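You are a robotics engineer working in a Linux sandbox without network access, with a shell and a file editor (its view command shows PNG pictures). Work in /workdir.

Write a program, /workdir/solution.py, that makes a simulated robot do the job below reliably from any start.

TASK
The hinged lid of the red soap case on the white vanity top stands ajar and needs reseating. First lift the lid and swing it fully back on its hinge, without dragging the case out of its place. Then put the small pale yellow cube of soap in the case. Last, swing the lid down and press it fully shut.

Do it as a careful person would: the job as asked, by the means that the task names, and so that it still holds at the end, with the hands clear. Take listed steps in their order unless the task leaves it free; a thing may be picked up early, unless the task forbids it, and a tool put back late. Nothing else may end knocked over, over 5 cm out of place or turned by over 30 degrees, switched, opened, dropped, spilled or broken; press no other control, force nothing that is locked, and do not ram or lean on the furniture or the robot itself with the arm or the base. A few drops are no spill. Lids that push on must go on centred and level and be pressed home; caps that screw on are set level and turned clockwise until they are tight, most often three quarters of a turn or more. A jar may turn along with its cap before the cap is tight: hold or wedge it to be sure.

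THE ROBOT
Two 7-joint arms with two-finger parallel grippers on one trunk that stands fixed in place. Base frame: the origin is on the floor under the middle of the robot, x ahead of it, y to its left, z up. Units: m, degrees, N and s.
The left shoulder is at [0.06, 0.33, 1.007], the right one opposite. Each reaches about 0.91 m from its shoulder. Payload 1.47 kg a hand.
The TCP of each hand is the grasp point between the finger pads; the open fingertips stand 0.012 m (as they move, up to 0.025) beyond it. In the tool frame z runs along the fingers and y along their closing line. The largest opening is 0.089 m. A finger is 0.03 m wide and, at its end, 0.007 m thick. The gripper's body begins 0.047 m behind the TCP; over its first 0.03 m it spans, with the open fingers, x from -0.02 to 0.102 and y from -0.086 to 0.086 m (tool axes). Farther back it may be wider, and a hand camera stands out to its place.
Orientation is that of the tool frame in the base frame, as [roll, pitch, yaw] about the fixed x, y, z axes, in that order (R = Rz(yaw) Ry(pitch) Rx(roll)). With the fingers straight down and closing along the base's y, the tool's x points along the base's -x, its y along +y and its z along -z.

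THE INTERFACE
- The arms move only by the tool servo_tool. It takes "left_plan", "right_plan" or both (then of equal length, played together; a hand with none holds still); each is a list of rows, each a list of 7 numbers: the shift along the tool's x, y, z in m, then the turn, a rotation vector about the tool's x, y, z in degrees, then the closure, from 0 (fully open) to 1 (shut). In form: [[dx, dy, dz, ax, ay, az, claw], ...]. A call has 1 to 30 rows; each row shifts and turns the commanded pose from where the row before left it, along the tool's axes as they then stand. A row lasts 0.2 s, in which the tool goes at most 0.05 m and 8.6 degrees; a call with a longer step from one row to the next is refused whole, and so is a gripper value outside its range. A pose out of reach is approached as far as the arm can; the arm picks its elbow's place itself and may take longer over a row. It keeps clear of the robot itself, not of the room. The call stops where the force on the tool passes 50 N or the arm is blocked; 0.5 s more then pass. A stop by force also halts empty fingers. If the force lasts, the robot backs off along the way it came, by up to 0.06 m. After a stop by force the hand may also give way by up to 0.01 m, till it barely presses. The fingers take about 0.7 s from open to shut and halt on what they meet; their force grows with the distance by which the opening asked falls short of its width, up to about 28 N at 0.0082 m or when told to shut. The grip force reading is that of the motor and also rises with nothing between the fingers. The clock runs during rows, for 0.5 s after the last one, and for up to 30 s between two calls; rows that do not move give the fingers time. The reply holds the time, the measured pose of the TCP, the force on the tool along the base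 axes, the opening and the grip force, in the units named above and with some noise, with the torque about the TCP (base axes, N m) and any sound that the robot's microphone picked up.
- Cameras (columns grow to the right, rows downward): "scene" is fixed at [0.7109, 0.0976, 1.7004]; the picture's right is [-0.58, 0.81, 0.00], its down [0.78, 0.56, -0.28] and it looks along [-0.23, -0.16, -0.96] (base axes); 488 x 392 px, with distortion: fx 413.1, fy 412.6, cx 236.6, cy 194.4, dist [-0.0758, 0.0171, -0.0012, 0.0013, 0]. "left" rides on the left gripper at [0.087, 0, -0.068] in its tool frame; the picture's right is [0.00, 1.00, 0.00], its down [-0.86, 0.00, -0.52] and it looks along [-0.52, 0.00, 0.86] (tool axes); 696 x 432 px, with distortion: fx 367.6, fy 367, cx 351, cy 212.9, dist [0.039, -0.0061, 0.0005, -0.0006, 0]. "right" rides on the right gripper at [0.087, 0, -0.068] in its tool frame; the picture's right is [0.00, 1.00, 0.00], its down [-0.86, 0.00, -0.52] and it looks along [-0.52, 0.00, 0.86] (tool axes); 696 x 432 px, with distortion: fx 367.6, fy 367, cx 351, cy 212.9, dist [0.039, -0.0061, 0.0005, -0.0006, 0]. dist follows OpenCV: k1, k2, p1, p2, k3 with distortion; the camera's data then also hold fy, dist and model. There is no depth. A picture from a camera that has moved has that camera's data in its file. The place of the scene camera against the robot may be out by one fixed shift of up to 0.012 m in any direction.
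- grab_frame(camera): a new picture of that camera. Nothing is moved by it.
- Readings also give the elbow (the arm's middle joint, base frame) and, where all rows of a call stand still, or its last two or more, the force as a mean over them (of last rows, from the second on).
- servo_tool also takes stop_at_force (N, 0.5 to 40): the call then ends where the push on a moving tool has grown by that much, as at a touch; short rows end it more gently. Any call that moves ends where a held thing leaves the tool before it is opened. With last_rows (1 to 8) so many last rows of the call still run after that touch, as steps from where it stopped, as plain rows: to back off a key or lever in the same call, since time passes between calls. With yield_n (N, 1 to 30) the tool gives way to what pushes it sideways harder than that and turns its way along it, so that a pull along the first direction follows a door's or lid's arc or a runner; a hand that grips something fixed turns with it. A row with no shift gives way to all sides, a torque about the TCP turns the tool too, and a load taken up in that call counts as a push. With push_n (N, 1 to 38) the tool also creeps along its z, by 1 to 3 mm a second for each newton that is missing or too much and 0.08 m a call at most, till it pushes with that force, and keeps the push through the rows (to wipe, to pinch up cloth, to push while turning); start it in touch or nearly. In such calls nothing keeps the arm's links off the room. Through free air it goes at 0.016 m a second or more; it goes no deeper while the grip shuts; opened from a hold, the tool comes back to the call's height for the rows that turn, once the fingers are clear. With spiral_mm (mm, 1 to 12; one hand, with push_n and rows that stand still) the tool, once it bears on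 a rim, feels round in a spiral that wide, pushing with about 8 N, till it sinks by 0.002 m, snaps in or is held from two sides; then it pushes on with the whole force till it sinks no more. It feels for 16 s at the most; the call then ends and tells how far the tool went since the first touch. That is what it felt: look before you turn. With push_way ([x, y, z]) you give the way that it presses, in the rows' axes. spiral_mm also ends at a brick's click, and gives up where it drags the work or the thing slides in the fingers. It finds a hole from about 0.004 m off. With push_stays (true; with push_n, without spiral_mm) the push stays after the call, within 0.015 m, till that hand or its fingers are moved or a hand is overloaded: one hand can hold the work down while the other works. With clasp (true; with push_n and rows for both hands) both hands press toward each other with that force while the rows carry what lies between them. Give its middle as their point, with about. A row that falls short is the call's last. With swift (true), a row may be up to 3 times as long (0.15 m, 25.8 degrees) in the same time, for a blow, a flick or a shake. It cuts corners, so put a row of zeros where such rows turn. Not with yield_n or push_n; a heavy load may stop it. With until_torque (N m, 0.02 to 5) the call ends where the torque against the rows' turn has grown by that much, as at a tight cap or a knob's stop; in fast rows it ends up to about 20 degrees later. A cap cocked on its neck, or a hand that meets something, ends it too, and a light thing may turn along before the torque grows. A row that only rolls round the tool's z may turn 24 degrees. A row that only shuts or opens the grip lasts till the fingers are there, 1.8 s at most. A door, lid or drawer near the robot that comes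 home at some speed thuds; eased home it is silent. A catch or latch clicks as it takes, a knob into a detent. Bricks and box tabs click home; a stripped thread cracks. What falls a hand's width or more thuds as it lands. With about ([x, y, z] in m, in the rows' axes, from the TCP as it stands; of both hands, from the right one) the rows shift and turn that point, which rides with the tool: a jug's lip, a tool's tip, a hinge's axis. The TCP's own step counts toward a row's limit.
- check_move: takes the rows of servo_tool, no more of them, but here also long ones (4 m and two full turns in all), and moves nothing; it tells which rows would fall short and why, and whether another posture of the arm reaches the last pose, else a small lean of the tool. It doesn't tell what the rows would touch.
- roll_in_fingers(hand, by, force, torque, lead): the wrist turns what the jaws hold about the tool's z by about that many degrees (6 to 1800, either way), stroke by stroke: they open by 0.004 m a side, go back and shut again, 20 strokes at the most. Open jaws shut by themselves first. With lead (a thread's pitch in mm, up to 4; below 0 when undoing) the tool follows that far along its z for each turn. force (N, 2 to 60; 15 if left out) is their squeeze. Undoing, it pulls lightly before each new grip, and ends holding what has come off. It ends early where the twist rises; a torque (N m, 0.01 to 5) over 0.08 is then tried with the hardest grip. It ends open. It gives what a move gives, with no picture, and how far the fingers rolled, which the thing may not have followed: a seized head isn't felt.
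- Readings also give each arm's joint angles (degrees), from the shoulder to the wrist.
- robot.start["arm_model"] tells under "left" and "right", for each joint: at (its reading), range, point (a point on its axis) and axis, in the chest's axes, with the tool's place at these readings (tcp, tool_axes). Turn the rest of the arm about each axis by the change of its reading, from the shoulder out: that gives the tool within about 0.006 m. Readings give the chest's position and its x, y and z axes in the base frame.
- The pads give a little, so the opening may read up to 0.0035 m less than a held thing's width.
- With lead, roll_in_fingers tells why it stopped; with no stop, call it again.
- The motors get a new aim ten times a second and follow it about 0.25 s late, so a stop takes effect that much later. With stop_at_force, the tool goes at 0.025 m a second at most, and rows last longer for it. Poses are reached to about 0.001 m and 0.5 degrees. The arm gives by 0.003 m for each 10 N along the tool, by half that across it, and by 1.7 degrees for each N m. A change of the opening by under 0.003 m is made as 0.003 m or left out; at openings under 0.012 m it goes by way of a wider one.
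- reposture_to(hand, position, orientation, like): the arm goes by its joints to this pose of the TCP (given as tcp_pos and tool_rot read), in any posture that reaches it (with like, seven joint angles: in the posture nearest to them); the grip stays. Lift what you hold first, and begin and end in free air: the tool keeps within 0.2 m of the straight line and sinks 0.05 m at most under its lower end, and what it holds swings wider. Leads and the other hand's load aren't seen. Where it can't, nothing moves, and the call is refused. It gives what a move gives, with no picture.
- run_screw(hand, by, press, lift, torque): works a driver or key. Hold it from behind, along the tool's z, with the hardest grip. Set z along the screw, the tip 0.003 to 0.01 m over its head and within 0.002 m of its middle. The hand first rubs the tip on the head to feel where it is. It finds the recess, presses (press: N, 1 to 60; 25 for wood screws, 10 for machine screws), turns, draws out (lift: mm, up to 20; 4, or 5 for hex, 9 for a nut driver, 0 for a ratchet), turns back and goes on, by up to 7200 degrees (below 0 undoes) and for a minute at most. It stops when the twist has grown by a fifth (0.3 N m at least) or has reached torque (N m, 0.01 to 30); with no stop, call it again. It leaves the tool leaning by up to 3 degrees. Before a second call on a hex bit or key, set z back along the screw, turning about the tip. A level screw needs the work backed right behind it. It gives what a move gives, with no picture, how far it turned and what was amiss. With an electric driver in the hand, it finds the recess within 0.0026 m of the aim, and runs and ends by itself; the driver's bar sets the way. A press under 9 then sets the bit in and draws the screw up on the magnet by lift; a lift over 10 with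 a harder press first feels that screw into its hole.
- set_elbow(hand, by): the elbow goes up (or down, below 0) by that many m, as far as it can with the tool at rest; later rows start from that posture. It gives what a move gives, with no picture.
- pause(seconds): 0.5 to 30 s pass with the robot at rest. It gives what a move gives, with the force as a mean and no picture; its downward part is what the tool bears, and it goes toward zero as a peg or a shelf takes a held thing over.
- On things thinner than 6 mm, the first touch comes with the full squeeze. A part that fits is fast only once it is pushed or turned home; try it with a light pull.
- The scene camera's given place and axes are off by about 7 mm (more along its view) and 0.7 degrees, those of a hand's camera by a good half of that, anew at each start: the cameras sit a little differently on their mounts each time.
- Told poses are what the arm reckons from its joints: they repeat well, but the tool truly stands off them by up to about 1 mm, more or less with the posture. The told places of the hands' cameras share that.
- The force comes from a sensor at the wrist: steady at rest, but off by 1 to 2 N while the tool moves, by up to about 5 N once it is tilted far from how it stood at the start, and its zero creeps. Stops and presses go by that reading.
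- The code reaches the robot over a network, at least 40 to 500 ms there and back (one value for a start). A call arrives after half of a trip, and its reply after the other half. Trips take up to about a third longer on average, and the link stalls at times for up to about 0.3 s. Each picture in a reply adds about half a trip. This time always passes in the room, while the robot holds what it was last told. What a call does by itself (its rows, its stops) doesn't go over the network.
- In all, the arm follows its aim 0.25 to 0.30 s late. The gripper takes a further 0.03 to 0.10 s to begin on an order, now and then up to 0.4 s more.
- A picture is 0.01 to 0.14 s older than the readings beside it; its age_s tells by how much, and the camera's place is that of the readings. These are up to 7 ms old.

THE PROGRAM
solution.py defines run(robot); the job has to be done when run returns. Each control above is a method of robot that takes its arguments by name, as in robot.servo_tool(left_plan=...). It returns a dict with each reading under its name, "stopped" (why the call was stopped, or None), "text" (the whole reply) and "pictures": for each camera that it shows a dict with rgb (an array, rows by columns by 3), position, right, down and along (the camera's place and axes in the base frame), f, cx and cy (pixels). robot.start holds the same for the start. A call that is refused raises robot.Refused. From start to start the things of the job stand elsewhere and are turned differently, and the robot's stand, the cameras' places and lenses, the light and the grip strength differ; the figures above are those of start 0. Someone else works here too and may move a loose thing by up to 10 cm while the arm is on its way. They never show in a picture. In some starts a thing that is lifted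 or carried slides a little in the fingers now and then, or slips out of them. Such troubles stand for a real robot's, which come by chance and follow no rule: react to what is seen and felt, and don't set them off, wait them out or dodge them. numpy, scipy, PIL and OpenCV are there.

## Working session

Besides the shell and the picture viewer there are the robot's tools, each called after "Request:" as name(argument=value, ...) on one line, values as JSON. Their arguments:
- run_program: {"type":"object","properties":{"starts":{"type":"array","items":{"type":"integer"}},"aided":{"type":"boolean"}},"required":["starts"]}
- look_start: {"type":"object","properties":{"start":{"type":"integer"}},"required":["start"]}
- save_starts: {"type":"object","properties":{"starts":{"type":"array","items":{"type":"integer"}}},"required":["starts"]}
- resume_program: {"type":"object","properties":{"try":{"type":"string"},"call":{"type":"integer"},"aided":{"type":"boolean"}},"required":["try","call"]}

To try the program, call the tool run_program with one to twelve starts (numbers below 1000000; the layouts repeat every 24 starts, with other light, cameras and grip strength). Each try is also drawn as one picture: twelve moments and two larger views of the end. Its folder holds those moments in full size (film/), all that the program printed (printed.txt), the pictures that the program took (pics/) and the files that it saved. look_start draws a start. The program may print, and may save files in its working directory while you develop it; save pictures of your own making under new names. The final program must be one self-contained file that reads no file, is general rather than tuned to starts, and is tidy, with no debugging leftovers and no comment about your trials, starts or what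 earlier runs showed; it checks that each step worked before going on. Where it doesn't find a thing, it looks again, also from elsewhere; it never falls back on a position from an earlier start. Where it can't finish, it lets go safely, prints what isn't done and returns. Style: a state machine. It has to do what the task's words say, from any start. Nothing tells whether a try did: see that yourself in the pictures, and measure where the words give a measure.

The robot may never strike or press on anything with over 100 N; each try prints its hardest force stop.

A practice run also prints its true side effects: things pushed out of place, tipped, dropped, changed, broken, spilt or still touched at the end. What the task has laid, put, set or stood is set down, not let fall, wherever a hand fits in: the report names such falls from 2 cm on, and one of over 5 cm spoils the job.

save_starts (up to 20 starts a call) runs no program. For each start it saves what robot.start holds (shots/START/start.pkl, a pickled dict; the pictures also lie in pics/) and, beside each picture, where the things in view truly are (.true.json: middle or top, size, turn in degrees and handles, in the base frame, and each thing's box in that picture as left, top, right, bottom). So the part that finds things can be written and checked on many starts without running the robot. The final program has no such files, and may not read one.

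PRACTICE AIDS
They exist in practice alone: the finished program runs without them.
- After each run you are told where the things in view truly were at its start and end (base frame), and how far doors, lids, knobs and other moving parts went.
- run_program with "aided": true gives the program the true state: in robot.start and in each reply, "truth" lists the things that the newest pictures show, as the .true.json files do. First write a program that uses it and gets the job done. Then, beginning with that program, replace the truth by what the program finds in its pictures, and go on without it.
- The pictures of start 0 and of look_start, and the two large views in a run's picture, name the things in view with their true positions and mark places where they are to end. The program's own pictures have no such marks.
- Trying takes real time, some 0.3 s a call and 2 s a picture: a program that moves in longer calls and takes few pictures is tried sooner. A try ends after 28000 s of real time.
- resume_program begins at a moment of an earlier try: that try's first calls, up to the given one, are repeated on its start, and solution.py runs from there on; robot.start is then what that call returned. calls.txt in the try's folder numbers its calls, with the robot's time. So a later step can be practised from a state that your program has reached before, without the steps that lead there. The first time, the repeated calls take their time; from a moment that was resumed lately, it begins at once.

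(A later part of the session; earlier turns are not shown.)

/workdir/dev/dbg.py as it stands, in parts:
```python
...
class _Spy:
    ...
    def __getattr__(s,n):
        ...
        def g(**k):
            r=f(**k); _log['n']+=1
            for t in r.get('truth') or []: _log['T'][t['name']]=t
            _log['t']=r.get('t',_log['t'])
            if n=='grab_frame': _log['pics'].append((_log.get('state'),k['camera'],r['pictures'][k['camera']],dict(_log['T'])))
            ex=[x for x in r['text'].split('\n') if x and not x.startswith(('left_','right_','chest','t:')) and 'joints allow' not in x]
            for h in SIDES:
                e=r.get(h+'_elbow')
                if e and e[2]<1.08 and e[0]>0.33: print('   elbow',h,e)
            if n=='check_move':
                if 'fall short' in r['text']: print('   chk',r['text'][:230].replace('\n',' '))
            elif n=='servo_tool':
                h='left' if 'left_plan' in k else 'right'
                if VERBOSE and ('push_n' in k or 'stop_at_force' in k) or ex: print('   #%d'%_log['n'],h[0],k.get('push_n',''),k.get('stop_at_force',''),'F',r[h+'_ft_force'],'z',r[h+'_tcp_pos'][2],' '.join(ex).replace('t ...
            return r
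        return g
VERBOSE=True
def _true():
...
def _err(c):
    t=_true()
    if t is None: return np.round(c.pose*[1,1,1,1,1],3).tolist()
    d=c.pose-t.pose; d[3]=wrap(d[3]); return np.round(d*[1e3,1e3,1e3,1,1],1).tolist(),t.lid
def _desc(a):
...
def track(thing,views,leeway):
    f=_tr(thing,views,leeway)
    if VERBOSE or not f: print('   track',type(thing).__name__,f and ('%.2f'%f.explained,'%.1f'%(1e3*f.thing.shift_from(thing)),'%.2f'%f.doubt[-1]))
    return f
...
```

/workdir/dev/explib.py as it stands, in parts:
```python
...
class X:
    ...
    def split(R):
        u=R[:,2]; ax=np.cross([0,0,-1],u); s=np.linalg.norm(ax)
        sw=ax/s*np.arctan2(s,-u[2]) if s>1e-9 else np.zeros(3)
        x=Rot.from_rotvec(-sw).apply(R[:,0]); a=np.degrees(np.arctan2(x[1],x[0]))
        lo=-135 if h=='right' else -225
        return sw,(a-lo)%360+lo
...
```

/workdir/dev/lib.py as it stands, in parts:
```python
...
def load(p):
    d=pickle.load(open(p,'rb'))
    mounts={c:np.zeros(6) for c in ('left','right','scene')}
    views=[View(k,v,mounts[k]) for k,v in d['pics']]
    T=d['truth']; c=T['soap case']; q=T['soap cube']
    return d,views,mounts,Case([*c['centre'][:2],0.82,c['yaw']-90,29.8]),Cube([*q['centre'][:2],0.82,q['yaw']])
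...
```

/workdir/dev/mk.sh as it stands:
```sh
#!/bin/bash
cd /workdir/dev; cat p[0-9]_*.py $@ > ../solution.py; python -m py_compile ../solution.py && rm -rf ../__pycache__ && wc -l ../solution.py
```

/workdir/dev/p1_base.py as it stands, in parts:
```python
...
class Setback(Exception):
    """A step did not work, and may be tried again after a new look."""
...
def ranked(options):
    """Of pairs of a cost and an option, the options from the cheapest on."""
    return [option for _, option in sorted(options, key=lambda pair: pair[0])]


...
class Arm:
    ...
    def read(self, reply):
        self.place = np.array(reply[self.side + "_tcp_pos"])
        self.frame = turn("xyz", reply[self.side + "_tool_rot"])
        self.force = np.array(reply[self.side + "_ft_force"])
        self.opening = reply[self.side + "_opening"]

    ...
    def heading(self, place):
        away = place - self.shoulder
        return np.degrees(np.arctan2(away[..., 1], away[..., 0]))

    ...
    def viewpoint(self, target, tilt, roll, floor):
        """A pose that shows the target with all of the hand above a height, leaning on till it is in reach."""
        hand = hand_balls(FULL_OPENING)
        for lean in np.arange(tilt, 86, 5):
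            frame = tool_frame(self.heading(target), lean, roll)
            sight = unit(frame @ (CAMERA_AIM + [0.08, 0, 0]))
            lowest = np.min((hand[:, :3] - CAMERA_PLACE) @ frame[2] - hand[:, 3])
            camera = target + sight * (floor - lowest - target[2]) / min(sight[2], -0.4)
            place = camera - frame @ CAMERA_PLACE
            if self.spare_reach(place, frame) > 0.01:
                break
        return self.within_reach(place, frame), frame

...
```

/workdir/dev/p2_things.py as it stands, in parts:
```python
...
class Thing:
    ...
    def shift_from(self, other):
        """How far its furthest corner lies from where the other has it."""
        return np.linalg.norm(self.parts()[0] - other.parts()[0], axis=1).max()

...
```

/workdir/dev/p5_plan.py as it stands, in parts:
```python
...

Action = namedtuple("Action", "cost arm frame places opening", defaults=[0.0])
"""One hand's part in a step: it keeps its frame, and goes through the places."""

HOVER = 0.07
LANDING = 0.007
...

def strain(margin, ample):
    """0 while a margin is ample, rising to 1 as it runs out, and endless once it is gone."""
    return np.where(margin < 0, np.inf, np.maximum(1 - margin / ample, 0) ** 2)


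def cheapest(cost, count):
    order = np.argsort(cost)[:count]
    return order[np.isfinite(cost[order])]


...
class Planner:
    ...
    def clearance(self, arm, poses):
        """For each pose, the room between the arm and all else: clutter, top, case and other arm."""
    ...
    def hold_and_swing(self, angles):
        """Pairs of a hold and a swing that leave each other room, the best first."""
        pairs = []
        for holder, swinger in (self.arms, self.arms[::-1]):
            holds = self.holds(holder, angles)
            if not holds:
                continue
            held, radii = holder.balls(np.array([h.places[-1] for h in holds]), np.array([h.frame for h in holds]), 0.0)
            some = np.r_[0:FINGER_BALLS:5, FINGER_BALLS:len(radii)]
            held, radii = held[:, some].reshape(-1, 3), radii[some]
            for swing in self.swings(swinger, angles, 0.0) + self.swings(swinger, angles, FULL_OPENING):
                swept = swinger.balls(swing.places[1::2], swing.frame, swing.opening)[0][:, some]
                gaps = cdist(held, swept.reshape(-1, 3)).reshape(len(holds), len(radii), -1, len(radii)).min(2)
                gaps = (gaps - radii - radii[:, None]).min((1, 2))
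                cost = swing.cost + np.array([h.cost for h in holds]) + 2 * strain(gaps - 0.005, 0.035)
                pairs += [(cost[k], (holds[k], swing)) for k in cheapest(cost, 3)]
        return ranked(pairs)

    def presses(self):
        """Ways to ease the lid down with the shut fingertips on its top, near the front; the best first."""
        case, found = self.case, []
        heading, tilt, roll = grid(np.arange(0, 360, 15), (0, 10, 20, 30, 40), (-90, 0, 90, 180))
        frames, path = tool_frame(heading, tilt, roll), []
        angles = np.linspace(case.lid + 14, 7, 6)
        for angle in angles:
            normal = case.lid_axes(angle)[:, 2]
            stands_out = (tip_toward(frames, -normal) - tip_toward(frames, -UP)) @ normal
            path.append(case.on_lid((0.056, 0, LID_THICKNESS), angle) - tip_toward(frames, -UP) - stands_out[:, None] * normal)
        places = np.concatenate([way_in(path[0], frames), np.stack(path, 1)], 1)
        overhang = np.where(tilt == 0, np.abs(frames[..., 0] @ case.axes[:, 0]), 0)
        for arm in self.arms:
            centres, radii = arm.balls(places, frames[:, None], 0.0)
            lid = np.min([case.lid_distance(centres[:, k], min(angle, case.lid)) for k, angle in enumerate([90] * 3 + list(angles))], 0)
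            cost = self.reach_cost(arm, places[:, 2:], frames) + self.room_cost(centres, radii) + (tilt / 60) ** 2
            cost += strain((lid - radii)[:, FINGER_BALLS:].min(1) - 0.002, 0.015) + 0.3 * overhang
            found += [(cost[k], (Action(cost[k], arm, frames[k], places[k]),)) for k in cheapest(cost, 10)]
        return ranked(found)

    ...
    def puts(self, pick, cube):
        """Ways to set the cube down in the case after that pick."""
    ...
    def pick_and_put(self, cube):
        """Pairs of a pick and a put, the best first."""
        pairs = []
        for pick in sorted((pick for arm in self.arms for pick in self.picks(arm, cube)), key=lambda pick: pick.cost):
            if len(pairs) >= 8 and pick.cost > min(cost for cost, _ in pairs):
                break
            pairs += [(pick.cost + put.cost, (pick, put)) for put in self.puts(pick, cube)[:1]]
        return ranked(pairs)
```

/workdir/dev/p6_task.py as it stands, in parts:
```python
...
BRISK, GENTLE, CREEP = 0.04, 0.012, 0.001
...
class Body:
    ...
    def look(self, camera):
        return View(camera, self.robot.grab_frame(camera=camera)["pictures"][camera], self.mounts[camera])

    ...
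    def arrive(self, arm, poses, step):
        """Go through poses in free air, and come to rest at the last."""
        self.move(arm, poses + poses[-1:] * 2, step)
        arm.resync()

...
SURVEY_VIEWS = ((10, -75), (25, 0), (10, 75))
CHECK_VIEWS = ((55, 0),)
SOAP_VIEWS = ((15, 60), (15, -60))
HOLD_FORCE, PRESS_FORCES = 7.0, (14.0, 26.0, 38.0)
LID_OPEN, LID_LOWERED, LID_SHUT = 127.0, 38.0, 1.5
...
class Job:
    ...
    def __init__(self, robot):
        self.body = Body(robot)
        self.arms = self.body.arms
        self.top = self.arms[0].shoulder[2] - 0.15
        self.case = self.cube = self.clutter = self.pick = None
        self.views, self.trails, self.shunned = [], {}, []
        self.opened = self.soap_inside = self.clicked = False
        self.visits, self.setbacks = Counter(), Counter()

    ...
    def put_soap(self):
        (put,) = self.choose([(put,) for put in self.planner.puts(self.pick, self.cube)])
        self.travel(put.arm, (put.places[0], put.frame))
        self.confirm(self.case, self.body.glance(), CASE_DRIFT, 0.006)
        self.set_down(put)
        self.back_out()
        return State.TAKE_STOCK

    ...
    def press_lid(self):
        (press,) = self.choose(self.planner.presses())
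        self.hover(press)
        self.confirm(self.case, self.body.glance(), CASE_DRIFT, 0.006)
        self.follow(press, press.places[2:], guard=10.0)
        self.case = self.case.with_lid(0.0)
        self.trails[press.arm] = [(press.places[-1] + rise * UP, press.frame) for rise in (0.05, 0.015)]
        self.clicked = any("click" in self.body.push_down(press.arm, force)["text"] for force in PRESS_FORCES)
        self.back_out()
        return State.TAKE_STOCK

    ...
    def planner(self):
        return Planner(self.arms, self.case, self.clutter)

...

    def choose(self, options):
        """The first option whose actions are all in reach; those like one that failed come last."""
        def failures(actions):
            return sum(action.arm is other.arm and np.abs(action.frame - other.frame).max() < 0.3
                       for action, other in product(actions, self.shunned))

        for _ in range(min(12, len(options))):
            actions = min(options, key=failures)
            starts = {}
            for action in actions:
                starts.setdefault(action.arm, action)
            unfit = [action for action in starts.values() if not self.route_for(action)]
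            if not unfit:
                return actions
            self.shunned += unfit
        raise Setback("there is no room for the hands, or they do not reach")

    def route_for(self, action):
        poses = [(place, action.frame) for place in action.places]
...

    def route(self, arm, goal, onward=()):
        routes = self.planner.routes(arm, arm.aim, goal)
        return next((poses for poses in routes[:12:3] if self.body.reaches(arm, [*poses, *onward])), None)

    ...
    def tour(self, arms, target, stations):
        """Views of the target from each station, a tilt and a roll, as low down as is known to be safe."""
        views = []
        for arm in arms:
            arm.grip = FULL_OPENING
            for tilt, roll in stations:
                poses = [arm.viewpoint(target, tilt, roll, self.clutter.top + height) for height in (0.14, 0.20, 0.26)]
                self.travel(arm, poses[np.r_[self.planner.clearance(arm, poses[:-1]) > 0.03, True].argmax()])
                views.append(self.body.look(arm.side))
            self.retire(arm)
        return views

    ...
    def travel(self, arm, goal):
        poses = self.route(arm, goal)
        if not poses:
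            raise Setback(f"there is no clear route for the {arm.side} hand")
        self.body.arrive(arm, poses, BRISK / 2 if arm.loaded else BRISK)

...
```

```bash
cd /workdir; grep -v '   chk' runs/013_start1/printed.txt | cut -c1-220;  grep -v '   chk' runs/013_start19/printed.txt | cut -c1-220; python - <<'EOF'
import pickle
for s in (1,19):
    d=pickle.load(open('runs/013_start%d/log.pkl'%s,'rb')); last=None
    for i,(st,cam,p,T) in enumerate(d['pics']):
        c=T['soap case']; k=(c['centre'],c['yaw'],T['soap case lid']['now'],T['soap cube']['centre'],T['soap cube']['yaw'])
        if k!=last: print(s,i,st,k)
        last=k
EOF
```

```text
#29 t56 ([-0.2, 0.5, 1.0, 0.5, 0.2], np.float64(29.8)) OPEN_LID
  plan ['r 0.27 t65 h30 c120', 'l* 0.00 t10 h80 c-10']
   track Case ('0.81', '1.3', '0.71')
   #38 r  5.0 F [0.3, 0.7, -0.1] z 0.8757 
   #39 r 7.0  F [-1.5, -0.8, 7.7] z 0.8663 
   track Case ('0.60', '1.1', '0.36')
   #46 l  5.0 F [0.1, 0.1, 0.3] z 0.8888 
   #47 l  10.0 F [-0.2, 0.3, 0.2] z 0.9224 
   #48 l  3.5 F [-0.4, -0.4, 1.5] z 0.9155 stopped in row 16 (left hand): FORCE; the commanded pose now lies on the row's line, as far along as the tool got
Setback in checking the case: there is no clear route for the left hand
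#95 t172 ([-0.2, 0.3, 1.2, -0.5, 0.3], np.float64(130.0)) FIND_SOAP
  plan ['l 0.32 t15 h-148 c-148', 'l 0.01 t15 h77 c77']
   track Cube ('0.84', '0.7', '1.83')
   #112 l  5.0 F [0.2, -0.7, -0.1] z 0.885 
   track Cube ('0.72', '1.5', '1.55')
   #114 l  5.0 F [0.4, -0.4, 0.2] z 0.8537 
  plan ['l 0.01 t15 h77 c77']
   track Case ('0.74', '0.8', '0.67')
   #124 l  4.0 F [-0.3, -0.1, 0.3] z 0.8657 
   #125 l  3.0 F [-0.1, 0.2, 0.8] z 0.8579 stopped in row 12 (left hand): FORCE; the commanded pose now lies on the row's line, as far along as the tool got
Setback in checking the case: there is no clear route for the left hand
#168 t304 ([-0.2, 0.1, 1.4, -0.5, 0.3], np.float64(130.0)) LOWER_LID
  plan ['r 0.08 t37 h15 c105', 'l 0.00 t25 h-100 c-100']
   track Case ('0.84', '1.1', '0.82')
   #177 r  5.0 F [0.4, 1.2, -0.2] z 0.8825 
   #178 r 7.0  F [-1.1, -0.2, 6.8] z 0.8735 
   track Case ('0.67', '2.6', '0.35')
   #185 l  5.0 F [1.0, -0.6, -0.3] z 0.8985 
   #186 l  10.0 F [0.9, -0.2, 0.0] z 0.9184 
   #187 l  3.5 F [0.6, -0.6, 0.0] z 0.9123 
Setback in checking the case: there is no clear route for the left hand
#234 t424 ([0.1, 0.5, 1.1, -0.1, 0.4], np.float64(37.3)) PRESS_LID
  plan ['l 0.03 t0 h-105 c-15']
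   track Case ('0.87', '0.3', '1.49')
   #242 l  10.0 F [0.1, -0.1, 0.0] z 0.8957 
   #243 l 14.0  F [-3.5, 1.5, 13.9] z 0.8879 heard: click
Setback in checking the case: there is no clear route for the left hand
#285 t503 ([-0.6, 0.2, 1.2, -0.4, -0.9], np.float64(-0.0)) DONE
Done: the lid was swung back, the soap is in the case and the lid is shut.
end t503 calls 285 pics 68 cpu 56
#29 t62 ([-0.6, -0.9, 1.1, 0.3, -0.4], np.float64(29.8)) OPEN_LID
  plan ['r 1.63 t66 h29 c121', 'l* 0.63 t18 h-28 c8']
   track Case ('0.76', '2.4', '0.43')
   #39 r  5.0 F [0.8, -0.1, 1.3] z 0.8738 
   #40 r 7.0  F [0.2, -0.6, 4.8] z 0.8658 
   track Case ('0.67', '1.7', '0.36')
   #47 l  5.0 F [0.0, 0.2, -0.1] z 0.8929 
   #48 l  10.0 F [-0.2, 0.4, 0.1] z 0.9262 
   #49 l  3.5 F [-0.2, 0.8, 0.4] z 0.9187 stopped in row 16 (left hand): FORCE; the commanded pose now lies on the row's line, as far along as the tool got
   track Case ('0.90', '1.5', '0.67')
#74 t151 ([-0.4, -0.2, 0.9, -0.4, -0.1], np.float64(130.0)) FIND_SOAP
  plan ['l 0.00 t0 h-93 c-93', 'l 0.00 t0 h102 c102']
   track Cube ('0.82', '1.4', '1.95')
   #90 l  5.0 F [-0.2, 0.0, 0.2] z 0.886 
   track Cube ('0.67', '1.2', '1.55')
   #92 l  5.0 F [-0.1, -0.1, 0.3] z 0.8533 
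  plan ['l 0.00 t0 h102 c102']
   track Case ('0.85', '0.3', '0.79')
   #102 l  4.0 F [0.0, -0.2, 0.0] z 0.8649 
   #103 l  3.0 F [-0.2, 0.1, 0.7] z 0.8576 stopped in row 12 (left hand): FORCE; the commanded pose now lies on the row's line, as far along as the tool got
   track Case ('0.87', '0.8', '0.67')
#124 t246 ([-0.0, 0.4, 0.8, -0.5, 0.6], np.float64(130.0)) LOWER_LID
  plan ['r 0.27 t65 h30 c120', 'l 0.00 t5 h-85 c-85']
   track Case ('0.76', '1.9', '0.68')
   #133 r  5.0 F [0.5, 0.1, 1.8] z 0.8759 
   #134 r 7.0  F [0.2, -1.2, 6.1] z 0.8706 
   track Case ('0.73', '0.6', '0.49')
   #141 l  5.0 F [0.1, 0.2, -0.1] z 0.9085 
   #142 l  10.0 F [0.2, -0.3, 0.2] z 0.9271 
   #143 l  3.5 F [0.1, 0.3, 0.0] z 0.9211 
Setback in checking the case: there is no clear route for the left hand
#190 t368 ([-0.4, -0.8, 0.4, -0.3, -0.1], np.float64(37.6)) PRESS_LID
  plan ['l 0.04 t10 h15 c15']
   track Case ('0.79', '0.7', '1.10')
   #198 l  10.0 F [0.0, -0.1, 0.0] z 0.897 
   #199 l 14.0  F [-3.6, 0.5, 12.2] z 0.89 heard: click
Setback in checking the case: there is no clear route for the left hand
#241 t451 ([-0.9, -1.0, 0.1, -0.4, -0.2], np.float64(-0.0)) DONE
Done: the lid was swung back, the soap is in the case and the lid is shut.
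end t451 calls 241 pics 60 cpu 36
1 0 None ([0.561, 0.028, 0.836], -11.0, 29.8, [0.615, 0.15, 0.832], 30.0)
1 12 OPEN_LID ([0.562, 0.029, 0.836], -11.0, 29.8, [0.615, 0.15, 0.832], 30.0)
1 15 OPEN_LID ([0.562, 0.029, 0.836], -10.0, 130.0, [0.615, 0.15, 0.832], 30.0)
1 29 FIND_SOAP ([0.562, 0.029, 0.836], -10.0, 130.0, [0.564, 0.035, 0.881], -103.0)
1 32 FIND_SOAP ([0.562, 0.029, 0.836], -10.0, 130.0, [0.563, 0.035, 0.836], -103.0)
1 44 LOWER_LID ([0.563, 0.03, 0.836], -10.0, 130.0, [0.564, 0.036, 0.836], -103.0)
1 47 LOWER_LID ([0.563, 0.03, 0.836], -10.0, 37.3, [0.564, 0.037, 0.836], -103.0)
1 59 PRESS_LID ([0.565, 0.03, 0.836], -10.0, -0.0, [0.565, 0.036, 0.836], -103.0)
19 0 None ([0.671, 0.273, 0.836], -175.0, 29.8, [0.526, -0.053, 0.832], 86.0)
19 12 OPEN_LID ([0.671, 0.274, 0.836], -175.0, 29.8, [0.526, -0.053, 0.832], 86.0)
19 15 OPEN_LID ([0.671, 0.273, 0.836], -175.0, 130.0, [0.526, -0.053, 0.832], 86.0)
19 25 FIND_SOAP ([0.671, 0.273, 0.836], -175.0, 130.0, [0.671, 0.272, 0.881], -79.0)
19 26 FIND_SOAP ([0.671, 0.273, 0.836], -175.0, 130.0, [0.672, 0.272, 0.881], -79.0)
19 28 FIND_SOAP ([0.671, 0.273, 0.836], -175.0, 130.0, [0.672, 0.273, 0.836], -78.0)
19 36 LOWER_LID ([0.671, 0.274, 0.836], -176.0, 130.0, [0.672, 0.274, 0.836], -78.0)
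19 39 LOWER_LID ([0.671, 0.274, 0.836], -175.0, 37.6, [0.672, 0.274, 0.836], -78.0)
19 51 PRESS_LID ([0.673, 0.274, 0.836], -175.0, -0.0, [0.672, 0.274, 0.836], -78.0)
```

```bash
cd /workdir/dev && python - <<'EOF'
s=open('p1_base.py').read()
s=s.replace("self.heading(target), lean, roll)","self.heading(target), lean, roll * np.sign(self.shoulder[1]))")
open('p1_base.py','w').write(s)
s=open('p5_plan.py').read()
s=s.replace('''"""Pairs of a hold and a swing that leave each other room, the best first."""''','''"""Pairs of a hold and a swing that leave each other room, each with its cost."""''')
s=s.replace('''for k in cheapest(cost, 3)]
        return ranked(pairs)''','''for k in cheapest(cost, 3)]
        return pairs''')
s=s.replace('''near the front; the best first."""''','''near the front."""''')
s=s.replace('''            found += [(cost[k], (Action(cost[k], arm, frames[k], places[k]),)) for k in cheapest(cost, 10)]
        return ranked(found)''','''            found += [Action(cost[k], arm, frames[k], places[k]) for k in cheapest(cost, 10)]
        return found''')
s=s.replace('''"""Pairs of a pick and a put, the best first."""''','''"""Pairs of a pick and a put, each with its cost."""''').replace('''[:1]]
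        return ranked(pairs)''','''[:1]]
        return pairs''')
open('p5_plan.py','w').write(s)
s=open('p6_task.py').read()
s=s.replace("CHECK_VIEWS = ((55, 0),)","CHECK_VIEWS = ((15, 65),)").replace("(14.0, 26.0, 38.0)","(10.0, 17.0, 26.0, 38.0)")
s=s.replace("self.choose([(put,) for put in self.planner.puts(self.pick, self.cube)])","self.choose([(put.cost, (put,)) for put in self.planner.puts(self.pick, self.cube)])")
s=s.replace("self.choose(self.planner.presses())","self.choose([(press.cost, (press,)) for press in self.planner.presses()])")
a=s.index("    def choose(self"); b=s.index("    def route(self")
s=s[:a]+'''    def choose(self, options):
        """Of costs and their actions, the cheapest that the arms can do. Being like a failed action adds to a cost."""
        options = ranked((cost + sum(a.is_like(b) for a, b in product(actions, self.failed)), actions)
                         for cost, actions in options)
        refused = []
        for actions in options:
            if len(refused) < 15 and not any(a.is_like(b) for a, b in product(actions, refused)):
                unfit = next((action for action in actions if not self.can_do(action)), None)
                if unfit is None:
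                    return actions
                refused.append(unfit)
        raise Setback("there is no room for the hands, or they do not reach")

    def can_do(self, action):
        poses = action.poses(action.places)
        return self.route(action.arm, poses[0], poses[1:]) is not None

'''+s[b:]
s=s.replace("self.shunned","self.failed")
s=s.replace('''                self.travel(arm, poses[np.r_[self.planner.clearance(arm, poses[:-1]) > 0.03, True].argmax()])
                views.append(self.body.look(arm.side))
''','''                roomy = [pose for pose, room in zip(poses, self.planner.clearance(arm, poses)) if room > 0.03]
                route = next(filter(None, (self.route(arm, pose) for pose in roomy or poses[-1:])), None)
                if route:
                    self.body.arrive(arm, route, BRISK)
                    views.append(self.body.look(arm.side))
''')
open('p6_task.py','w').write(s)
s=open('p5_plan.py').read()
a=s.index('Action = namedtuple'); b=s.index('HOVER = 0.07')
s=s[:a]+s[b:]
s=s.replace('''def strain(margin''','''class Action(namedtuple("Action", "cost arm frame places opening", defaults=[0.0])):
    """One hand's part in a step: it keeps its frame, and goes through the places."""

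    def poses(self, places):
        return [(place, self.frame) for place in places]

    def is_like(self, other):
        return self.arm is other.arm and np.abs(self.frame - other.frame).max() < 0.2


def strain(margin''')
open('p5_plan.py','w').write(s)
s=open('dbg.py').read()
s=s.replace("print('   chk',r['text'][:230].replace('\\n',' '))","print('   chk',r['text'][:5],r['text'].split('(',1)[1].split(';')[0][:40])")
s=s.replace("VERBOSE=True","VERBOSE=False")
s=s.replace("""if VERBOSE and ('push_n' in k or 'stop_at_force' in k) or ex:""","""if VERBOSE and 'stop_at_force' in k or 'push_n' in k or ex and k.get('stop_at_force',9)>3.6:""")
s=s.replace("' '.join(ex).replace('the force on the tool changed by as much as was asked','FORCE')[:130]","' '.join(ex).replace('the force on the tool changed by as much as was asked','FORCE').split('; the commanded')[0][:130]")
s=s.replace("if VERBOSE or not f:","if VERBOSE or not f or f.explained<0.55 or f.thing.shift_from(thing)>0.004:")
s=s.replace(".tolist(),t.lid",".tolist(),float(t.lid)")
open('dbg.py','w').write(s)
EOF
./mk.sh dbg.py
```

```text
1317 ../solution.py
```

Request:
run_program(starts=[0,2,3,4,5,6,14,15], aided=true)

```text
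start 0: the program ran to its end; ended at 559 s after 304 calls; force stops 0; side effects: none; picture: runs/014_start0/film.png
truly, at the start (base frame, m): soap case lid middle [0.725, 0.07, 0.875], turned to 29.8 degrees (shut 0.0, open 130.0); soap cube middle [0.619, -0.097, 0.832], turned 85.0 degrees; soap case middle [0.721, 0.064, 0.836], turned -32.0 degrees; drinking glass middle [0.569, 0.39, 0.868], turned -90.0 degrees
truly, at the end (base frame, m): soap case lid middle [0.721, 0.065, 0.858], turned to -0.0 degrees (shut 0.0, open 130.0); soap case middle [0.721, 0.065, 0.836], turned -32.0 degrees; drinking glass middle [0.569, 0.39, 0.868], turned -90.0 degrees
truly, parts that move: soap case lid turns from 0 (shut) to 130 (open) degrees: 29.8 at the start, -0 to 130 on the way, -0 at the end; brush head turns from 0 (shut) to 360 (open) degrees: -0 at the start, -0 to -0 on the way, -0 at the end; charger contact lid turns from 0 (shut) to 100 (open) degrees: 100 at the start, 100 to 100 on the way, 100 at the end; vaporiser switch turns from -9 (shut) to 9 (open) degrees: -9 at the start, -9 to -9 on the way, -9 at the end; roller heater switch turns from -9 (shut) to 9 (open) degrees: -9 at the start, -9 to -9 on the way, -9 at the end; hair dryer switch turns from -9 (shut) to 9 (open) degrees: -9 at the start, -9 to -9 on the way, -9 at the end; toothbrush button slides from 0 (shut) to 3 (open) mm: -0 at the start, -0 to -0 on the way, -0 at the end; steamer switch turns from -9 (shut) to 9 (open) degrees: -9 at the start, -9 to -9 on the way, -9 at the end
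Setback in finding the case: it found no way there; nothing moved
#85 t154 ([0.3, 0.5, 1.6, 0.2, -0.3], 29.8) OPEN_LID
  plan ['l 0.90 t65 h-30 c60', 'r 0.08 t42 h36 c58']
   #95 l 7.0  F [-1.7, 0.9, 7.4] z 0.8681 
#129 t244 ([-0.4, 0.5, 1.6, -0.1, 0.0], 130.0) FIND_SOAP
  plan ['r 0.18 t30 h-4 c-4', 'r 0.21 t30 h56 c56']
  plan ['r 0.21 t30 h56 c56']
#179 t330 ([-0.5, 0.4, 1.7, -0.1, -0.1], 130.0) LOWER_LID
  plan ['r 0.08 t37 h45 c-45', 'l 0.02 t16 h-13 c59']
   #189 r 7.0  F [-1.9, 0.1, 6.5] z 0.873 
#223 t415 ([-0.4, 0.4, 1.7, 0.5, 0.5], 36.1) PRESS_LID
  plan ['l 0.11 t20 h-45 c-45']
   #232 l 10.0  F [-1.5, 0.6, 9.7] z 0.8945 
   #233 l 17.0  F [-3.4, 1.2, 16.8] z 0.8924 heard: click
Setback in pressing the lid shut: the left hand did not get through: it fell short
#303 t559 ([0.7, 0.8, 1.0, 0.1, -0.4], -0.0) DONE
Done: the lid was swung back, the soap is in the case and the lid is shut.
end t559 calls 303 pics 78 cpu 50

start 2: the program ran to its end; ended at 666 s after 325 calls; force stops 0; side effects: none; picture: runs/014_start2/film.png
truly, at the start (base frame, m): soap case lid middle [0.635, 0.157, 0.875], turned to 29.8 degrees (shut 0.0, open 130.0); soap cube middle [0.74, -0.029, 0.832], turned -49.0 degrees; soap case middle [0.633, 0.164, 0.836], turned -163.0 degrees; drinking glass middle [0.569, 0.39, 0.868], turned -90.0 degrees; hair roller middle [0.689, 0.35, 0.851], turned -90.0 degrees; hair roller middle [0.689, 0.41, 0.851], turned -90.0 degrees
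truly, at the end (base frame, m): soap case lid middle [0.652, 0.107, 0.876], turned to 130.0 degrees (shut 0.0, open 130.0); soap cube middle [0.74, -0.029, 0.832], turned -49.0 degrees; soap case middle [0.634, 0.165, 0.836], turned -163.0 degrees; drinking glass middle [0.569, 0.39, 0.868], turned -90.0 degrees
truly, parts that move: soap case lid turns from 0 (shut) to 130 (open) degrees: 29.8 at the start, 29.7 to 130 on the way, 130 at the end; brush head turns from 0 (shut) to 360 (open) degrees: -0 at the start, -0 to -0 on the way, -0 at the end; roller heater switch turns from -9 (shut) to 9 (open) degrees: -9 at the start, -9 to -9 on the way, -9 at the end; vaporiser switch turns from -9 (shut) to 9 (open) degrees: -9 at the start, -9 to -9 on the way, -9 at the end; toothbrush button slides from 0 (shut) to 3 (open) mm: -0 at the start, -0 to -0 on the way, -0 at the end; charger contact lid turns from 0 (shut) to 100 (open) degrees: 100 at the start, 100 to 100 on the way, 100 at the end; hair dryer switch turns from -9 (shut) to 9 (open) degrees: -9 at the start, -9 to -9 on the way, -9 at the end; vanity top right drawer slides from 0 (shut) to 362 (open) mm: 0 at the start, 0 to 0 on the way, 0 at the end
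#29 t62 ([0.9, 1.1, 1.7, 0.6, 0.9], 29.8) OPEN_LID
  plan ['r 0.26 t65 h0 c90', 'l 0.00 t10 h-72 c108']
   #39 r 7.0  F [-2.9, -2.0, 7.3] z 0.8674 
#74 t171 ([1.2, 0.7, 1.7, 0.6, 1.9], 130.0) FIND_SOAP
  plan ['l 0.29 t23 h-48 c-48', 'l 0.02 t23 h-78 c-78']
   track Cube None
Setback in taking the soap: the cube is no longer where it was
#130 t280 ([1.2, 0.6, 2.1, 0.5, 0.8], 130.0) FIND_SOAP
  plan ['l 0.28 t23 h-48 c-48', 'l 0.07 t23 h-63 c-63']
   track Cube None
Setback in taking the soap: the cube is no longer where it was
#186 t391 ([1.1, 0.5, 2.2, 0.5, 0.8], 130.0) FIND_SOAP
  plan ['l 0.27 t23 h-47 c-47', 'l 0.08 t23 h-62 c-62']
   track Cube None
Setback in taking the soap: the cube is no longer where it was
#242 t502 ([1.0, 0.6, 2.2, 0.5, 0.8], 130.0) FIND_SOAP
  plan ['l 0.27 t23 h-47 c-47', 'l 0.08 t23 h-62 c-62']
   track Cube None
Setback in taking the soap: the cube is no longer where it was
#296 t608 ([1.1, 0.6, 2.1, 0.6, 0.8], 130.0) FIND_SOAP
  plan ['l 0.28 t23 h-48 c-48', 'l 0.08 t23 h-63 c-63']
   track Cube None
Setback in taking the soap: the cube is no longer where it was
Not done: putting the soap in the case, pressing the lid shut.
end t666 calls 325 pics 80 cpu 57

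start 3: the program ran to its end; ended at 588 s after 254 calls; force stops 0; side effects: none; picture: runs/014_start3/film.png
truly, at the start (base frame, m): soap case lid middle [0.602, 0.064, 0.875], turned to 29.8 degrees (shut 0.0, open 130.0); soap cube middle [0.604, -0.025, 0.832], turned -100.0 degrees; soap case middle [0.609, 0.063, 0.836], turned 85.0 degrees; drinking glass middle [0.569, 0.29, 0.868], turned -90.0 degrees; hair roller middle [0.689, 0.25, 0.851], turned -90.0 degrees
truly, at the end (base frame, m): soap case lid middle [0.606, 0.063, 0.858], turned to -0.0 degrees (shut 0.0, open 130.0); soap case middle [0.606, 0.063, 0.836], turned 84.0 degrees; brush head middle [0.678, 0.47, 1.032], turned to -0.0 degrees (shut 0.0, open 360.0); drinking glass middle [0.569, 0.29, 0.868], turned -90.0 degrees; toothbrush button middle [0.674, 0.47, 0.91], slid to -0.0 (shut 0.0, open 0.003)
truly, parts that move: soap case lid turns from 0 (shut) to 130 (open) degrees: 29.8 at the start, -0 to 130 on the way, -0 at the end; toothbrush button slides from 0 (shut) to 3 (open) mm: -0 at the start, -0 to -0 on the way, -0 at the end; brush head turns from 0 (shut) to 360 (open) degrees: -0 at the start, -0 to -0 on the way, -0 at the end; roller heater switch turns from -9 (shut) to 9 (open) degrees: -9 at the start, -9 to -9 on the way, -9 at the end; vaporiser switch turns from -9 (shut) to 9 (open) degrees: -9 at the start, -9 to -9 on the way, -9 at the end; charger contact lid turns from 0 (shut) to 100 (open) degrees: 100 at the start, 100 to 100 on the way, 100 at the end; hair dryer switch turns from -9 (shut) to 9 (open) degrees: -9 at the start, -9 to -9 on the way, -9 at the end; vanity top right drawer slides from 0 (shut) to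 362 (open) mm: 0 at the start, 0 to 0 on the way, 0 at the end
#29 t72 ([0.2, -0.5, -0.9, -0.4, 1.1], 29.8) OPEN_LID
  plan ['r 0.42 t40 h99 c-6', 'l* 0.15 t18 h-128 c87']
   #39 r 7.0  F [0.0, -0.4, 7.2] z 0.8706 
#74 t182 ([0.3, -0.5, -0.8, 0.2, -0.1], 130.0) FIND_SOAP
  plan ['l 0.01 t0 h-99 c-99', 'l 0.00 t0 h-9 c-9']
   track Cube None
Setback in taking the soap: the cube is no longer where it was
#130 t306 ([0.5, -0.7, 0.0, 0.3, 0.7], 130.0) FIND_SOAP
  plan ['r 0.01 t8 h-9 c-9', 'r 0.00 t8 h-9 c-9']
  plan ['r 0.00 t8 h-9 c-9']
#180 t413 ([-0.3, -0.4, 0.1, 0.3, -0.3], 130.0) LOWER_LID
  plan ['r 0.14 t48 h90 c-0', 'l 0.00 t25 h-5 c-5']
   #190 r 7.0  F [-0.7, 1.0, 6.8] z 0.8713 
#224 t516 ([-0.7, -0.2, -0.1, -0.5, 0.9], 38.6) PRESS_LID
  plan ['l 0.03 t10 h-45 c45']
   #233 l 10.0  F [-1.8, 1.2, 9.7] z 0.8898 
   #234 l 17.0  F [-4.4, 2.3, 17.2] z 0.8869 heard: click
#254 t585 ([-0.5, 0.1, -0.0, 0.1, -0.5], -0.0) DONE
Done: the lid was swung back, the soap is in the case and the lid is shut.
end t585 calls 254 pics 66 cpu 41

start 4: the program ran to its end; ended at 597 s after 311 calls; force stops 0; side effects: none; picture: runs/014_start4/film.png
truly, at the start (base frame, m): soap case lid middle [0.649, -0.082, 0.875], turned to 29.8 degrees (shut 0.0, open 130.0); soap cube middle [0.57, -0.208, 0.832], turned -86.0 degrees; soap case middle [0.65, -0.075, 0.836], turned 168.0 degrees; drinking glass middle [0.569, 0.34, 0.868], turned -90.0 degrees
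truly, at the end (base frame, m): soap case lid middle [0.654, -0.075, 0.858], turned to -0.0 degrees (shut 0.0, open 130.0); soap case middle [0.654, -0.076, 0.836], turned 172.0 degrees; brush head middle [0.678, 0.52, 1.032], turned to -0.0 degrees (shut 0.0, open 360.0); drinking glass middle [0.569, 0.34, 0.868], turned -90.0 degrees; toothbrush button middle [0.674, 0.52, 0.91], slid to -0.0 (shut 0.0, open 0.003)
truly, parts that move: soap case lid turns from 0 (shut) to 130 (open) degrees: 29.8 at the start, -0 to 130 on the way, -0 at the end; toothbrush button slides from 0 (shut) to 3 (open) mm: -0 at the start, -0 to -0 on the way, -0 at the end; brush head turns from 0 (shut) to 360 (open) degrees: -0 at the start, -0 to -0 on the way, -0 at the end; charger contact lid turns from 0 (shut) to 100 (open) degrees: 100 at the start, 100 to 100 on the way, 100 at the end; vaporiser switch turns from -9 (shut) to 9 (open) degrees: -9 at the start, -9 to -9 on the way, -9 at the end; roller heater switch turns from -9 (shut) to 9 (open) degrees: -9 at the start, -9 to -9 on the way, -9 at the end; hair dryer switch turns from -9 (shut) to 9 (open) degrees: -9 at the start, -9 to -9 on the way, -9 at the end; steamer switch turns from -9 (shut) to 9 (open) degrees: -9 at the start, -9 to -9 on the way, -9 at the end
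Setback in finding the case: it found no way there; nothing moved
#97 t180 ([0.2, 0.6, 3.9, 0.3, -0.1], 29.8) OPEN_LID
  plan ['l 0.68 t66 h-16 c-104', 'r 0.38 t15 h-12 c78']
   #107 l 7.0  F [-3.5, 0.1, 6.8] z 0.8697 
   track Case ('0.80', '6.4', '0.47')
#141 t270 ([0.5, 0.2, 3.9, 0.9, 0.2], 124.9) OPEN_LID
  plan ['l 0.04 t25 h-45 c45', 'r 0.00 t20 h82 c-98']
   #151 l 7.0  F [-1.9, 1.0, 6.1] z 0.8756 
#185 t363 ([0.9, 0.4, 3.9, 0.3, 0.2], 128.0) FIND_SOAP
  plan ['r 0.05 t15 h3 c3', 'r 0.13 t15 h93 c93']
  plan ['r 0.13 t15 h93 c93']
#236 t448 ([1.1, 0.5, 3.8, 0.2, 0.1], 128.1) LOWER_LID
  plan ['l 0.08 t25 h-45 c45', 'r 0.02 t38 h57 c-98']
   #246 l 7.0  F [-1.5, 0.5, 6.1] z 0.8755 
#280 t539 ([0.6, -0.4, 3.7, -0.2, -0.6], 39.9) PRESS_LID
  plan ['r 0.03 t10 h45 c135']
   #289 r 10.0  F [-1.7, -0.8, 9.4] z 0.8909 
   #290 r 17.0  F [-4.5, -0.7, 16.5] z 0.8885 heard: click
#310 t596 ([0.2, 0.7, 3.7, 0.1, -1.3], -0.0) DONE
Done: the lid was swung back, the soap is in the case and the lid is shut.
end t596 calls 310 pics 80 cpu 58

start 5: the program ran to its end; ended at 498 s after 253 calls; force stops 0; side effects: none; picture: runs/014_start5/film.png
truly, at the start (base frame, m): soap case lid middle [0.728, 0.247, 0.875], turned to 29.8 degrees (shut 0.0, open 130.0); soap cube middle [0.572, -0.044, 0.832], turned -25.0 degrees; soap case middle [0.726, 0.254, 0.836], turned -163.0 degrees; drinking glass middle [0.619, 0.39, 0.868], turned -90.0 degrees; hair dryer middle [0.799, -0.171, 0.852], turned -90.0 degrees; hair dryer switch middle [0.794, -0.212, 0.872], turned to -9.0 degrees (shut -9.0, open 9.0)
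truly, at the end (base frame, m): soap case lid middle [0.728, 0.255, 0.858], turned to -0.0 degrees (shut 0.0, open 130.0); soap case middle [0.728, 0.254, 0.836], turned -163.0 degrees; drinking glass middle [0.619, 0.39, 0.868], turned -90.0 degrees; brush head middle [0.728, 0.57, 1.032], turned to -0.0 degrees (shut 0.0, open 360.0)
truly, parts that move: soap case lid turns from 0 (shut) to 130 (open) degrees: 29.8 at the start, -0 to 130 on the way, -0 at the end; hair dryer switch turns from -9 (shut) to 9 (open) degrees: -9 at the start, -9 to -9 on the way, -9 at the end; brush head turns from 0 (shut) to 360 (open) degrees: -0 at the start, -0 to -0 on the way, -0 at the end; roller heater switch turns from -9 (shut) to 9 (open) degrees: -9 at the start, -9 to -9 on the way, -9 at the end; toothbrush button slides from 0 (shut) to 3 (open) mm: -0 at the start, -0 to -0 on the way, -0 at the end; vaporiser switch turns from -9 (shut) to 9 (open) degrees: -9 at the start, -9 to -9 on the way, -9 at the end; charger contact lid turns from 0 (shut) to 100 (open) degrees: 100 at the start, 100 to 100 on the way, 100 at the end; vanity top middle drawer slides from 0 (shut) to 362 (open) mm: 0 at the start, 0 to 0 on the way, 0 at the end
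#29 t54 ([-1.5, -0.8, 1.9, -0.0, -0.2], 29.8) OPEN_LID
  plan ['r 1.15 t66 h29 c121', 'l* 0.28 t33 h-45 c25']
   #39 r 7.0  F [-0.2, -0.7, 6.2] z 0.8643 
   track Case ('0.65', '4.6', '0.33')
#73 t147 ([-1.3, 0.3, 1.8, 0.1, 2.1], 130.0) FIND_SOAP
  plan ['l 0.01 t8 h-115 c-115', 'l 0.01 t8 h-70 c-70']
   track Cube None
Setback in taking the soap: the cube is no longer where it was
#129 t248 ([-2.0, -0.3, 3.1, -0.1, -0.2], 130.0) FIND_SOAP
  plan ['l 0.10 t23 h-27 c-27', 'l 0.27 t23 h-72 c-72']
  plan ['l 0.27 t23 h-72 c-72']
#180 t346 ([-1.6, -0.2, 2.9, -0.1, 0.6], 130.0) LOWER_LID
  plan ['r 0.27 t65 h30 c120', 'l 0.20 t21 h-27 c-73']
   #190 r 7.0  F [-0.5, -0.2, 5.4] z 0.8657 
#224 t439 ([-1.2, -1.2, 2.8, -0.1, -0.4], 38.0) PRESS_LID
  plan ['l 0.03 t10 h-30 c60']
   #233 l 10.0  F [-2.9, 1.3, 9.5] z 0.8893 heard: click
#253 t496 ([-1.0, -0.7, 2.8, -0.2, -1.8], -0.0) DONE
Done: the lid was swung back, the soap is in the case and the lid is shut.
end t496 calls 253 pics 66 cpu 37

start 6: the program ran to its end; ended at 401 s after 198 calls; force stops 0; side effects: none; picture: runs/014_start6/film.png
truly, at the start (base frame, m): soap case lid middle [0.561, 0.227, 0.875], turned to 29.8 degrees (shut 0.0, open 130.0); soap cube middle [0.541, -0.235, 0.832], turned -112.0 degrees; soap case middle [0.558, 0.233, 0.836], turned -153.0 degrees; drinking glass middle [0.569, 0.34, 0.868], turned -90.0 degrees
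truly, at the end (base frame, m): soap case lid middle [0.56, 0.233, 0.858], turned to -0.0 degrees (shut 0.0, open 130.0); soap case middle [0.56, 0.233, 0.836], turned -153.0 degrees; brush head middle [0.678, 0.52, 1.032], turned to -0.0 degrees (shut 0.0, open 360.0); drinking glass middle [0.569, 0.34, 0.868], turned -90.0 degrees; toothbrush button middle [0.674, 0.52, 0.91], slid to -0.0 (shut 0.0, open 0.003)
truly, parts that move: soap case lid turns from 0 (shut) to 130 (open) degrees: 29.8 at the start, -0 to 130 on the way, -0 at the end; brush head turns from 0 (shut) to 360 (open) degrees: -0 at the start, -0 to -0 on the way, -0 at the end; toothbrush button slides from 0 (shut) to 3 (open) mm: -0 at the start, -0 to -0 on the way, -0 at the end; roller heater switch turns from -9 (shut) to 9 (open) degrees: -9 at the start, -9 to -9 on the way, -9 at the end; vaporiser switch turns from -9 (shut) to 9 (open) degrees: -9 at the start, -9 to -9 on the way, -9 at the end; charger contact lid turns from 0 (shut) to 100 (open) degrees: 100 at the start, 100 to 100 on the way, 100 at the end; vanity top middle drawer slides from 0 (shut) to 362 (open) mm: 0 at the start, 0 to 0 on the way, 0 at the end; hair dryer switch turns from -9 (shut) to 9 (open) degrees: -9 at the start, -9 to -9 on the way, -9 at the end
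#29 t56 ([-0.6, -0.2, 1.2, -0.0, 0.4], 29.8) OPEN_LID
  plan ['r 0.66 t66 h29 c121', 'l* 0.66 t18 h-6 c30']
   #39 r 7.0  F [-0.2, -1.7, 5.4] z 0.8653 
#73 t151 ([-1.2, -0.1, 1.4, -0.2, -0.3], 130.0) FIND_SOAP
  plan ['l 0.18 t30 h-21 c159', 'l 0.38 t30 h114 c-66']
  plan ['l 0.38 t30 h114 c-66']
   track Case ('0.52', '4.2', '0.38')
#125 t251 ([-0.9, -0.1, 1.7, -0.2, -0.3], 130.0) LOWER_LID
  plan ['r 0.19 t57 h30 c-60', 'l 0.00 t5 h117 c-63']
   #135 r 7.0  F [-0.4, -1.9, 5.9] z 0.8693 
   track Case ('0.54', '2.1', '0.67')
#169 t346 ([-0.5, -0.7, 1.8, 0.1, 0.1], 38.7) PRESS_LID
  plan ['l 0.03 t10 h30 c-60']
   #178 l 10.0  F [-1.5, 1.7, 9.6] z 0.8878 heard: click
#198 t400 ([-0.2, -0.9, 1.8, 0.1, 0.3], -0.0) DONE
Done: the lid was swung back, the soap is in the case and the lid is shut.
end t400 calls 198 pics 52 cpu 34

start 14: the program ran to its end; ended at 389 s after 197 calls; force stops 0; side effects: none; picture: runs/014_start14/film.png
truly, at the start (base frame, m): soap case lid middle [0.704, -0.047, 0.875], turned to 29.8 degrees (shut 0.0, open 130.0); soap cube middle [0.775, 0.086, 0.832], turned 2.0 degrees; soap case middle [0.706, -0.04, 0.836], turned 166.0 degrees; drinking glass middle [0.569, 0.34, 0.868], turned -90.0 degrees; hair roller middle [0.689, 0.3, 0.851], turned -90.0 degrees; hair roller middle [0.689, 0.36, 0.851], turned -90.0 degrees; mosquito mat middle [0.749, 0.17, 0.822], turned -90.0 degrees; mosquito mat middle [0.749, 0.12, 0.822], turned -75.0 degrees; hair dryer middle [0.749, -0.221, 0.852], turned -90.0 degrees; roller heater switch middle [0.794, 0.265, 0.845], turned to -9.0 degrees (shut -9.0, open 9.0)
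truly, at the end (base frame, m): soap case lid middle [0.708, -0.041, 0.858], turned to -0.0 degrees (shut 0.0, open 130.0); soap case middle [0.708, -0.041, 0.836], turned 165.0 degrees; brush head middle [0.678, 0.52, 1.032], turned to -0.0 degrees (shut 0.0, open 360.0); drinking glass middle [0.569, 0.34, 0.868], turned -90.0 degrees; toothbrush button middle [0.674, 0.52, 0.91], slid to -0.0 (shut 0.0, open 0.003)
truly, parts that move: soap case lid turns from 0 (shut) to 130 (open) degrees: 29.8 at the start, -0 to 130 on the way, -0 at the end; roller heater switch turns from -9 (shut) to 9 (open) degrees: -9 at the start, -9 to -9 on the way, -9 at the end; toothbrush button slides from 0 (shut) to 3 (open) mm: -0 at the start, -0 to -0 on the way, -0 at the end; brush head turns from 0 (shut) to 360 (open) degrees: -0 at the start, -0 to -0 on the way, -0 at the end; charger contact lid turns from 0 (shut) to 100 (open) degrees: 100 at the start, 100 to 100 on the way, 100 at the end; vaporiser switch turns from -9 (shut) to 9 (open) degrees: -9 at the start, -9 to -9 on the way, -9 at the end; hair dryer switch turns from -9 (shut) to 9 (open) degrees: -9 at the start, -9 to -9 on the way, -9 at the end; vanity top right drawer slides from 0 (shut) to 362 (open) mm: 0 at the start, 0 to 0 on the way, 0 at the end
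#29 t58 ([-1.5, -0.1, 2.6, 0.1, -0.0], 29.8) OPEN_LID
  plan ['l 0.28 t65 h-45 c45', 'r* 0.81 t31 h-31 c-8']
   elbow left [0.3329, 0.43, 1.0731]
   #39 l 7.0  F [-1.9, 0.7, 6.9] z 0.8667 
   elbow left [0.3329, 0.429, 1.0721]
   elbow left [0.3329, 0.429, 1.0721]
   elbow left [0.3329, 0.429, 1.0721]
   elbow left [0.3329, 0.429, 1.0721]
   elbow left [0.3329, 0.429, 1.0721]
   elbow left [0.3329, 0.429, 1.0721]
   elbow left [0.3329, 0.429, 1.0721]
   elbow left [0.3329, 0.429, 1.0721]
   elbow left [0.3329, 0.429, 1.0721]
#73 t148 ([-1.1, -0.1, 2.6, -0.3, -0.4], 130.0) FIND_SOAP
  plan ['l 1.59 t23 h2 c2', 'l 0.93 t22 h-73 c-73']
  plan ['l 0.93 t22 h-73 c-73']
#123 t238 ([-1.2, 0.1, 2.7, -0.3, -0.2], 130.0) LOWER_LID
  plan ['l 0.08 t37 h-60 c30', 'r 0.24 t15 h76 c-104']
   #133 l 7.0  F [-1.2, 0.0, 6.5] z 0.8732 
   track Case ('0.52', '1.8', '0.62')
#168 t333 ([-1.1, -0.2, 2.9, 0.3, -0.3], 38.9) PRESS_LID
  plan ['r 0.11 t20 h30 c30']
   #177 r 10.0  F [-1.4, -0.2, 8.7] z 0.8911 heard: click
#197 t387 ([-1.8, -0.4, 2.8, 0.0, 0.1], -0.0) DONE
Done: the lid was swung back, the soap is in the case and the lid is shut.
end t387 calls 197 pics 52 cpu 32

start 15: the program ran to its end; ended at 381 s after 212 calls; force stops 0; side effects: none; picture: runs/014_start15/film.png
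truly, at the start (base frame, m): soap case lid middle [0.733, 0.099, 0.875], turned to 29.8 degrees (shut 0.0, open 130.0); soap cube middle [0.616, 0.184, 0.832], turned 105.0 degrees; soap case middle [0.729, 0.093, 0.836], turned -30.0 degrees; drinking glass middle [0.619, 0.39, 0.868], turned -90.0 degrees
truly, at the end (base frame, m): soap case lid middle [0.727, 0.095, 0.858], turned to -0.0 degrees (shut 0.0, open 130.0); soap case middle [0.727, 0.095, 0.836], turned -30.0 degrees; drinking glass middle [0.619, 0.39, 0.868], turned -90.0 degrees
truly, parts that move: soap case lid turns from 0 (shut) to 130 (open) degrees: 29.8 at the start, -0 to 130 on the way, -0 at the end; brush head turns from 0 (shut) to 360 (open) degrees: -0 at the start, -0 to -0 on the way, -0 at the end; vaporiser switch turns from -9 (shut) to 9 (open) degrees: -9 at the start, -9 to -9 on the way, -9 at the end; roller heater switch turns from -9 (shut) to 9 (open) degrees: -9 at the start, -9 to -9 on the way, -9 at the end; charger contact lid turns from 0 (shut) to 100 (open) degrees: 100 at the start, 100 to 100 on the way, 100 at the end; hair dryer switch turns from -9 (shut) to 9 (open) degrees: -9 at the start, -9 to -9 on the way, -9 at the end; vanity top right drawer slides from 0 (shut) to 362 (open) mm: 0 at the start, 0 to 0 on the way, 0 at the end; vanity top middle drawer slides from 0 (shut) to 362 (open) mm: 0 at the start, 0 to 0 on the way, 0 at the end
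#29 t54 ([-1.3, -0.6, 2.7, 0.1, -0.0], 29.8) OPEN_LID
  plan ['r 0.19 t57 h60 c-30', 'l* 0.17 t57 h3 c-63']
   #39 r 7.0  F [-3.1, 0.6, 7.4] z 0.8669 
#73 t139 ([-1.1, -0.5, 2.7, 0.1, 0.4], 130.0) FIND_SOAP
  plan ['l 0.10 t23 h15 c15', 'l 0.34 t23 h45 c45']
  plan ['l 0.34 t23 h45 c45']
#123 t220 ([-0.9, -0.4, 2.6, 0.2, 0.4], 130.0) LOWER_LID
  plan ['r 0.08 t37 h45 c-45', 'l 0.07 t30 h-21 c60']
   #133 r 7.0  F [-2.5, 0.2, 6.8] z 0.8735 
#167 t303 ([-1.0, -0.6, 2.7, 0.2, 0.1], 39.6) PRESS_LID
  plan ['l 0.11 t20 h-45 c-45']
   #176 l 10.0  F [-1.4, -0.3, 9.7] z 0.894 
   #177 l 17.0  F [-3.2, 0.5, 16.7] z 0.8932 
   #178 l 26.0  F [-6.4, 0.4, 26.0] z 0.8911 heard: click
Setback in pressing the lid shut: the left hand did not get through: it fell short
#212 t381 ([-0.7, -0.5, 1.8, 0.2, 0.1], -0.0) DONE
Done: the lid was swung back, the soap is in the case and the lid is shut.
end t381 calls 212 pics 56 cpu 37
```

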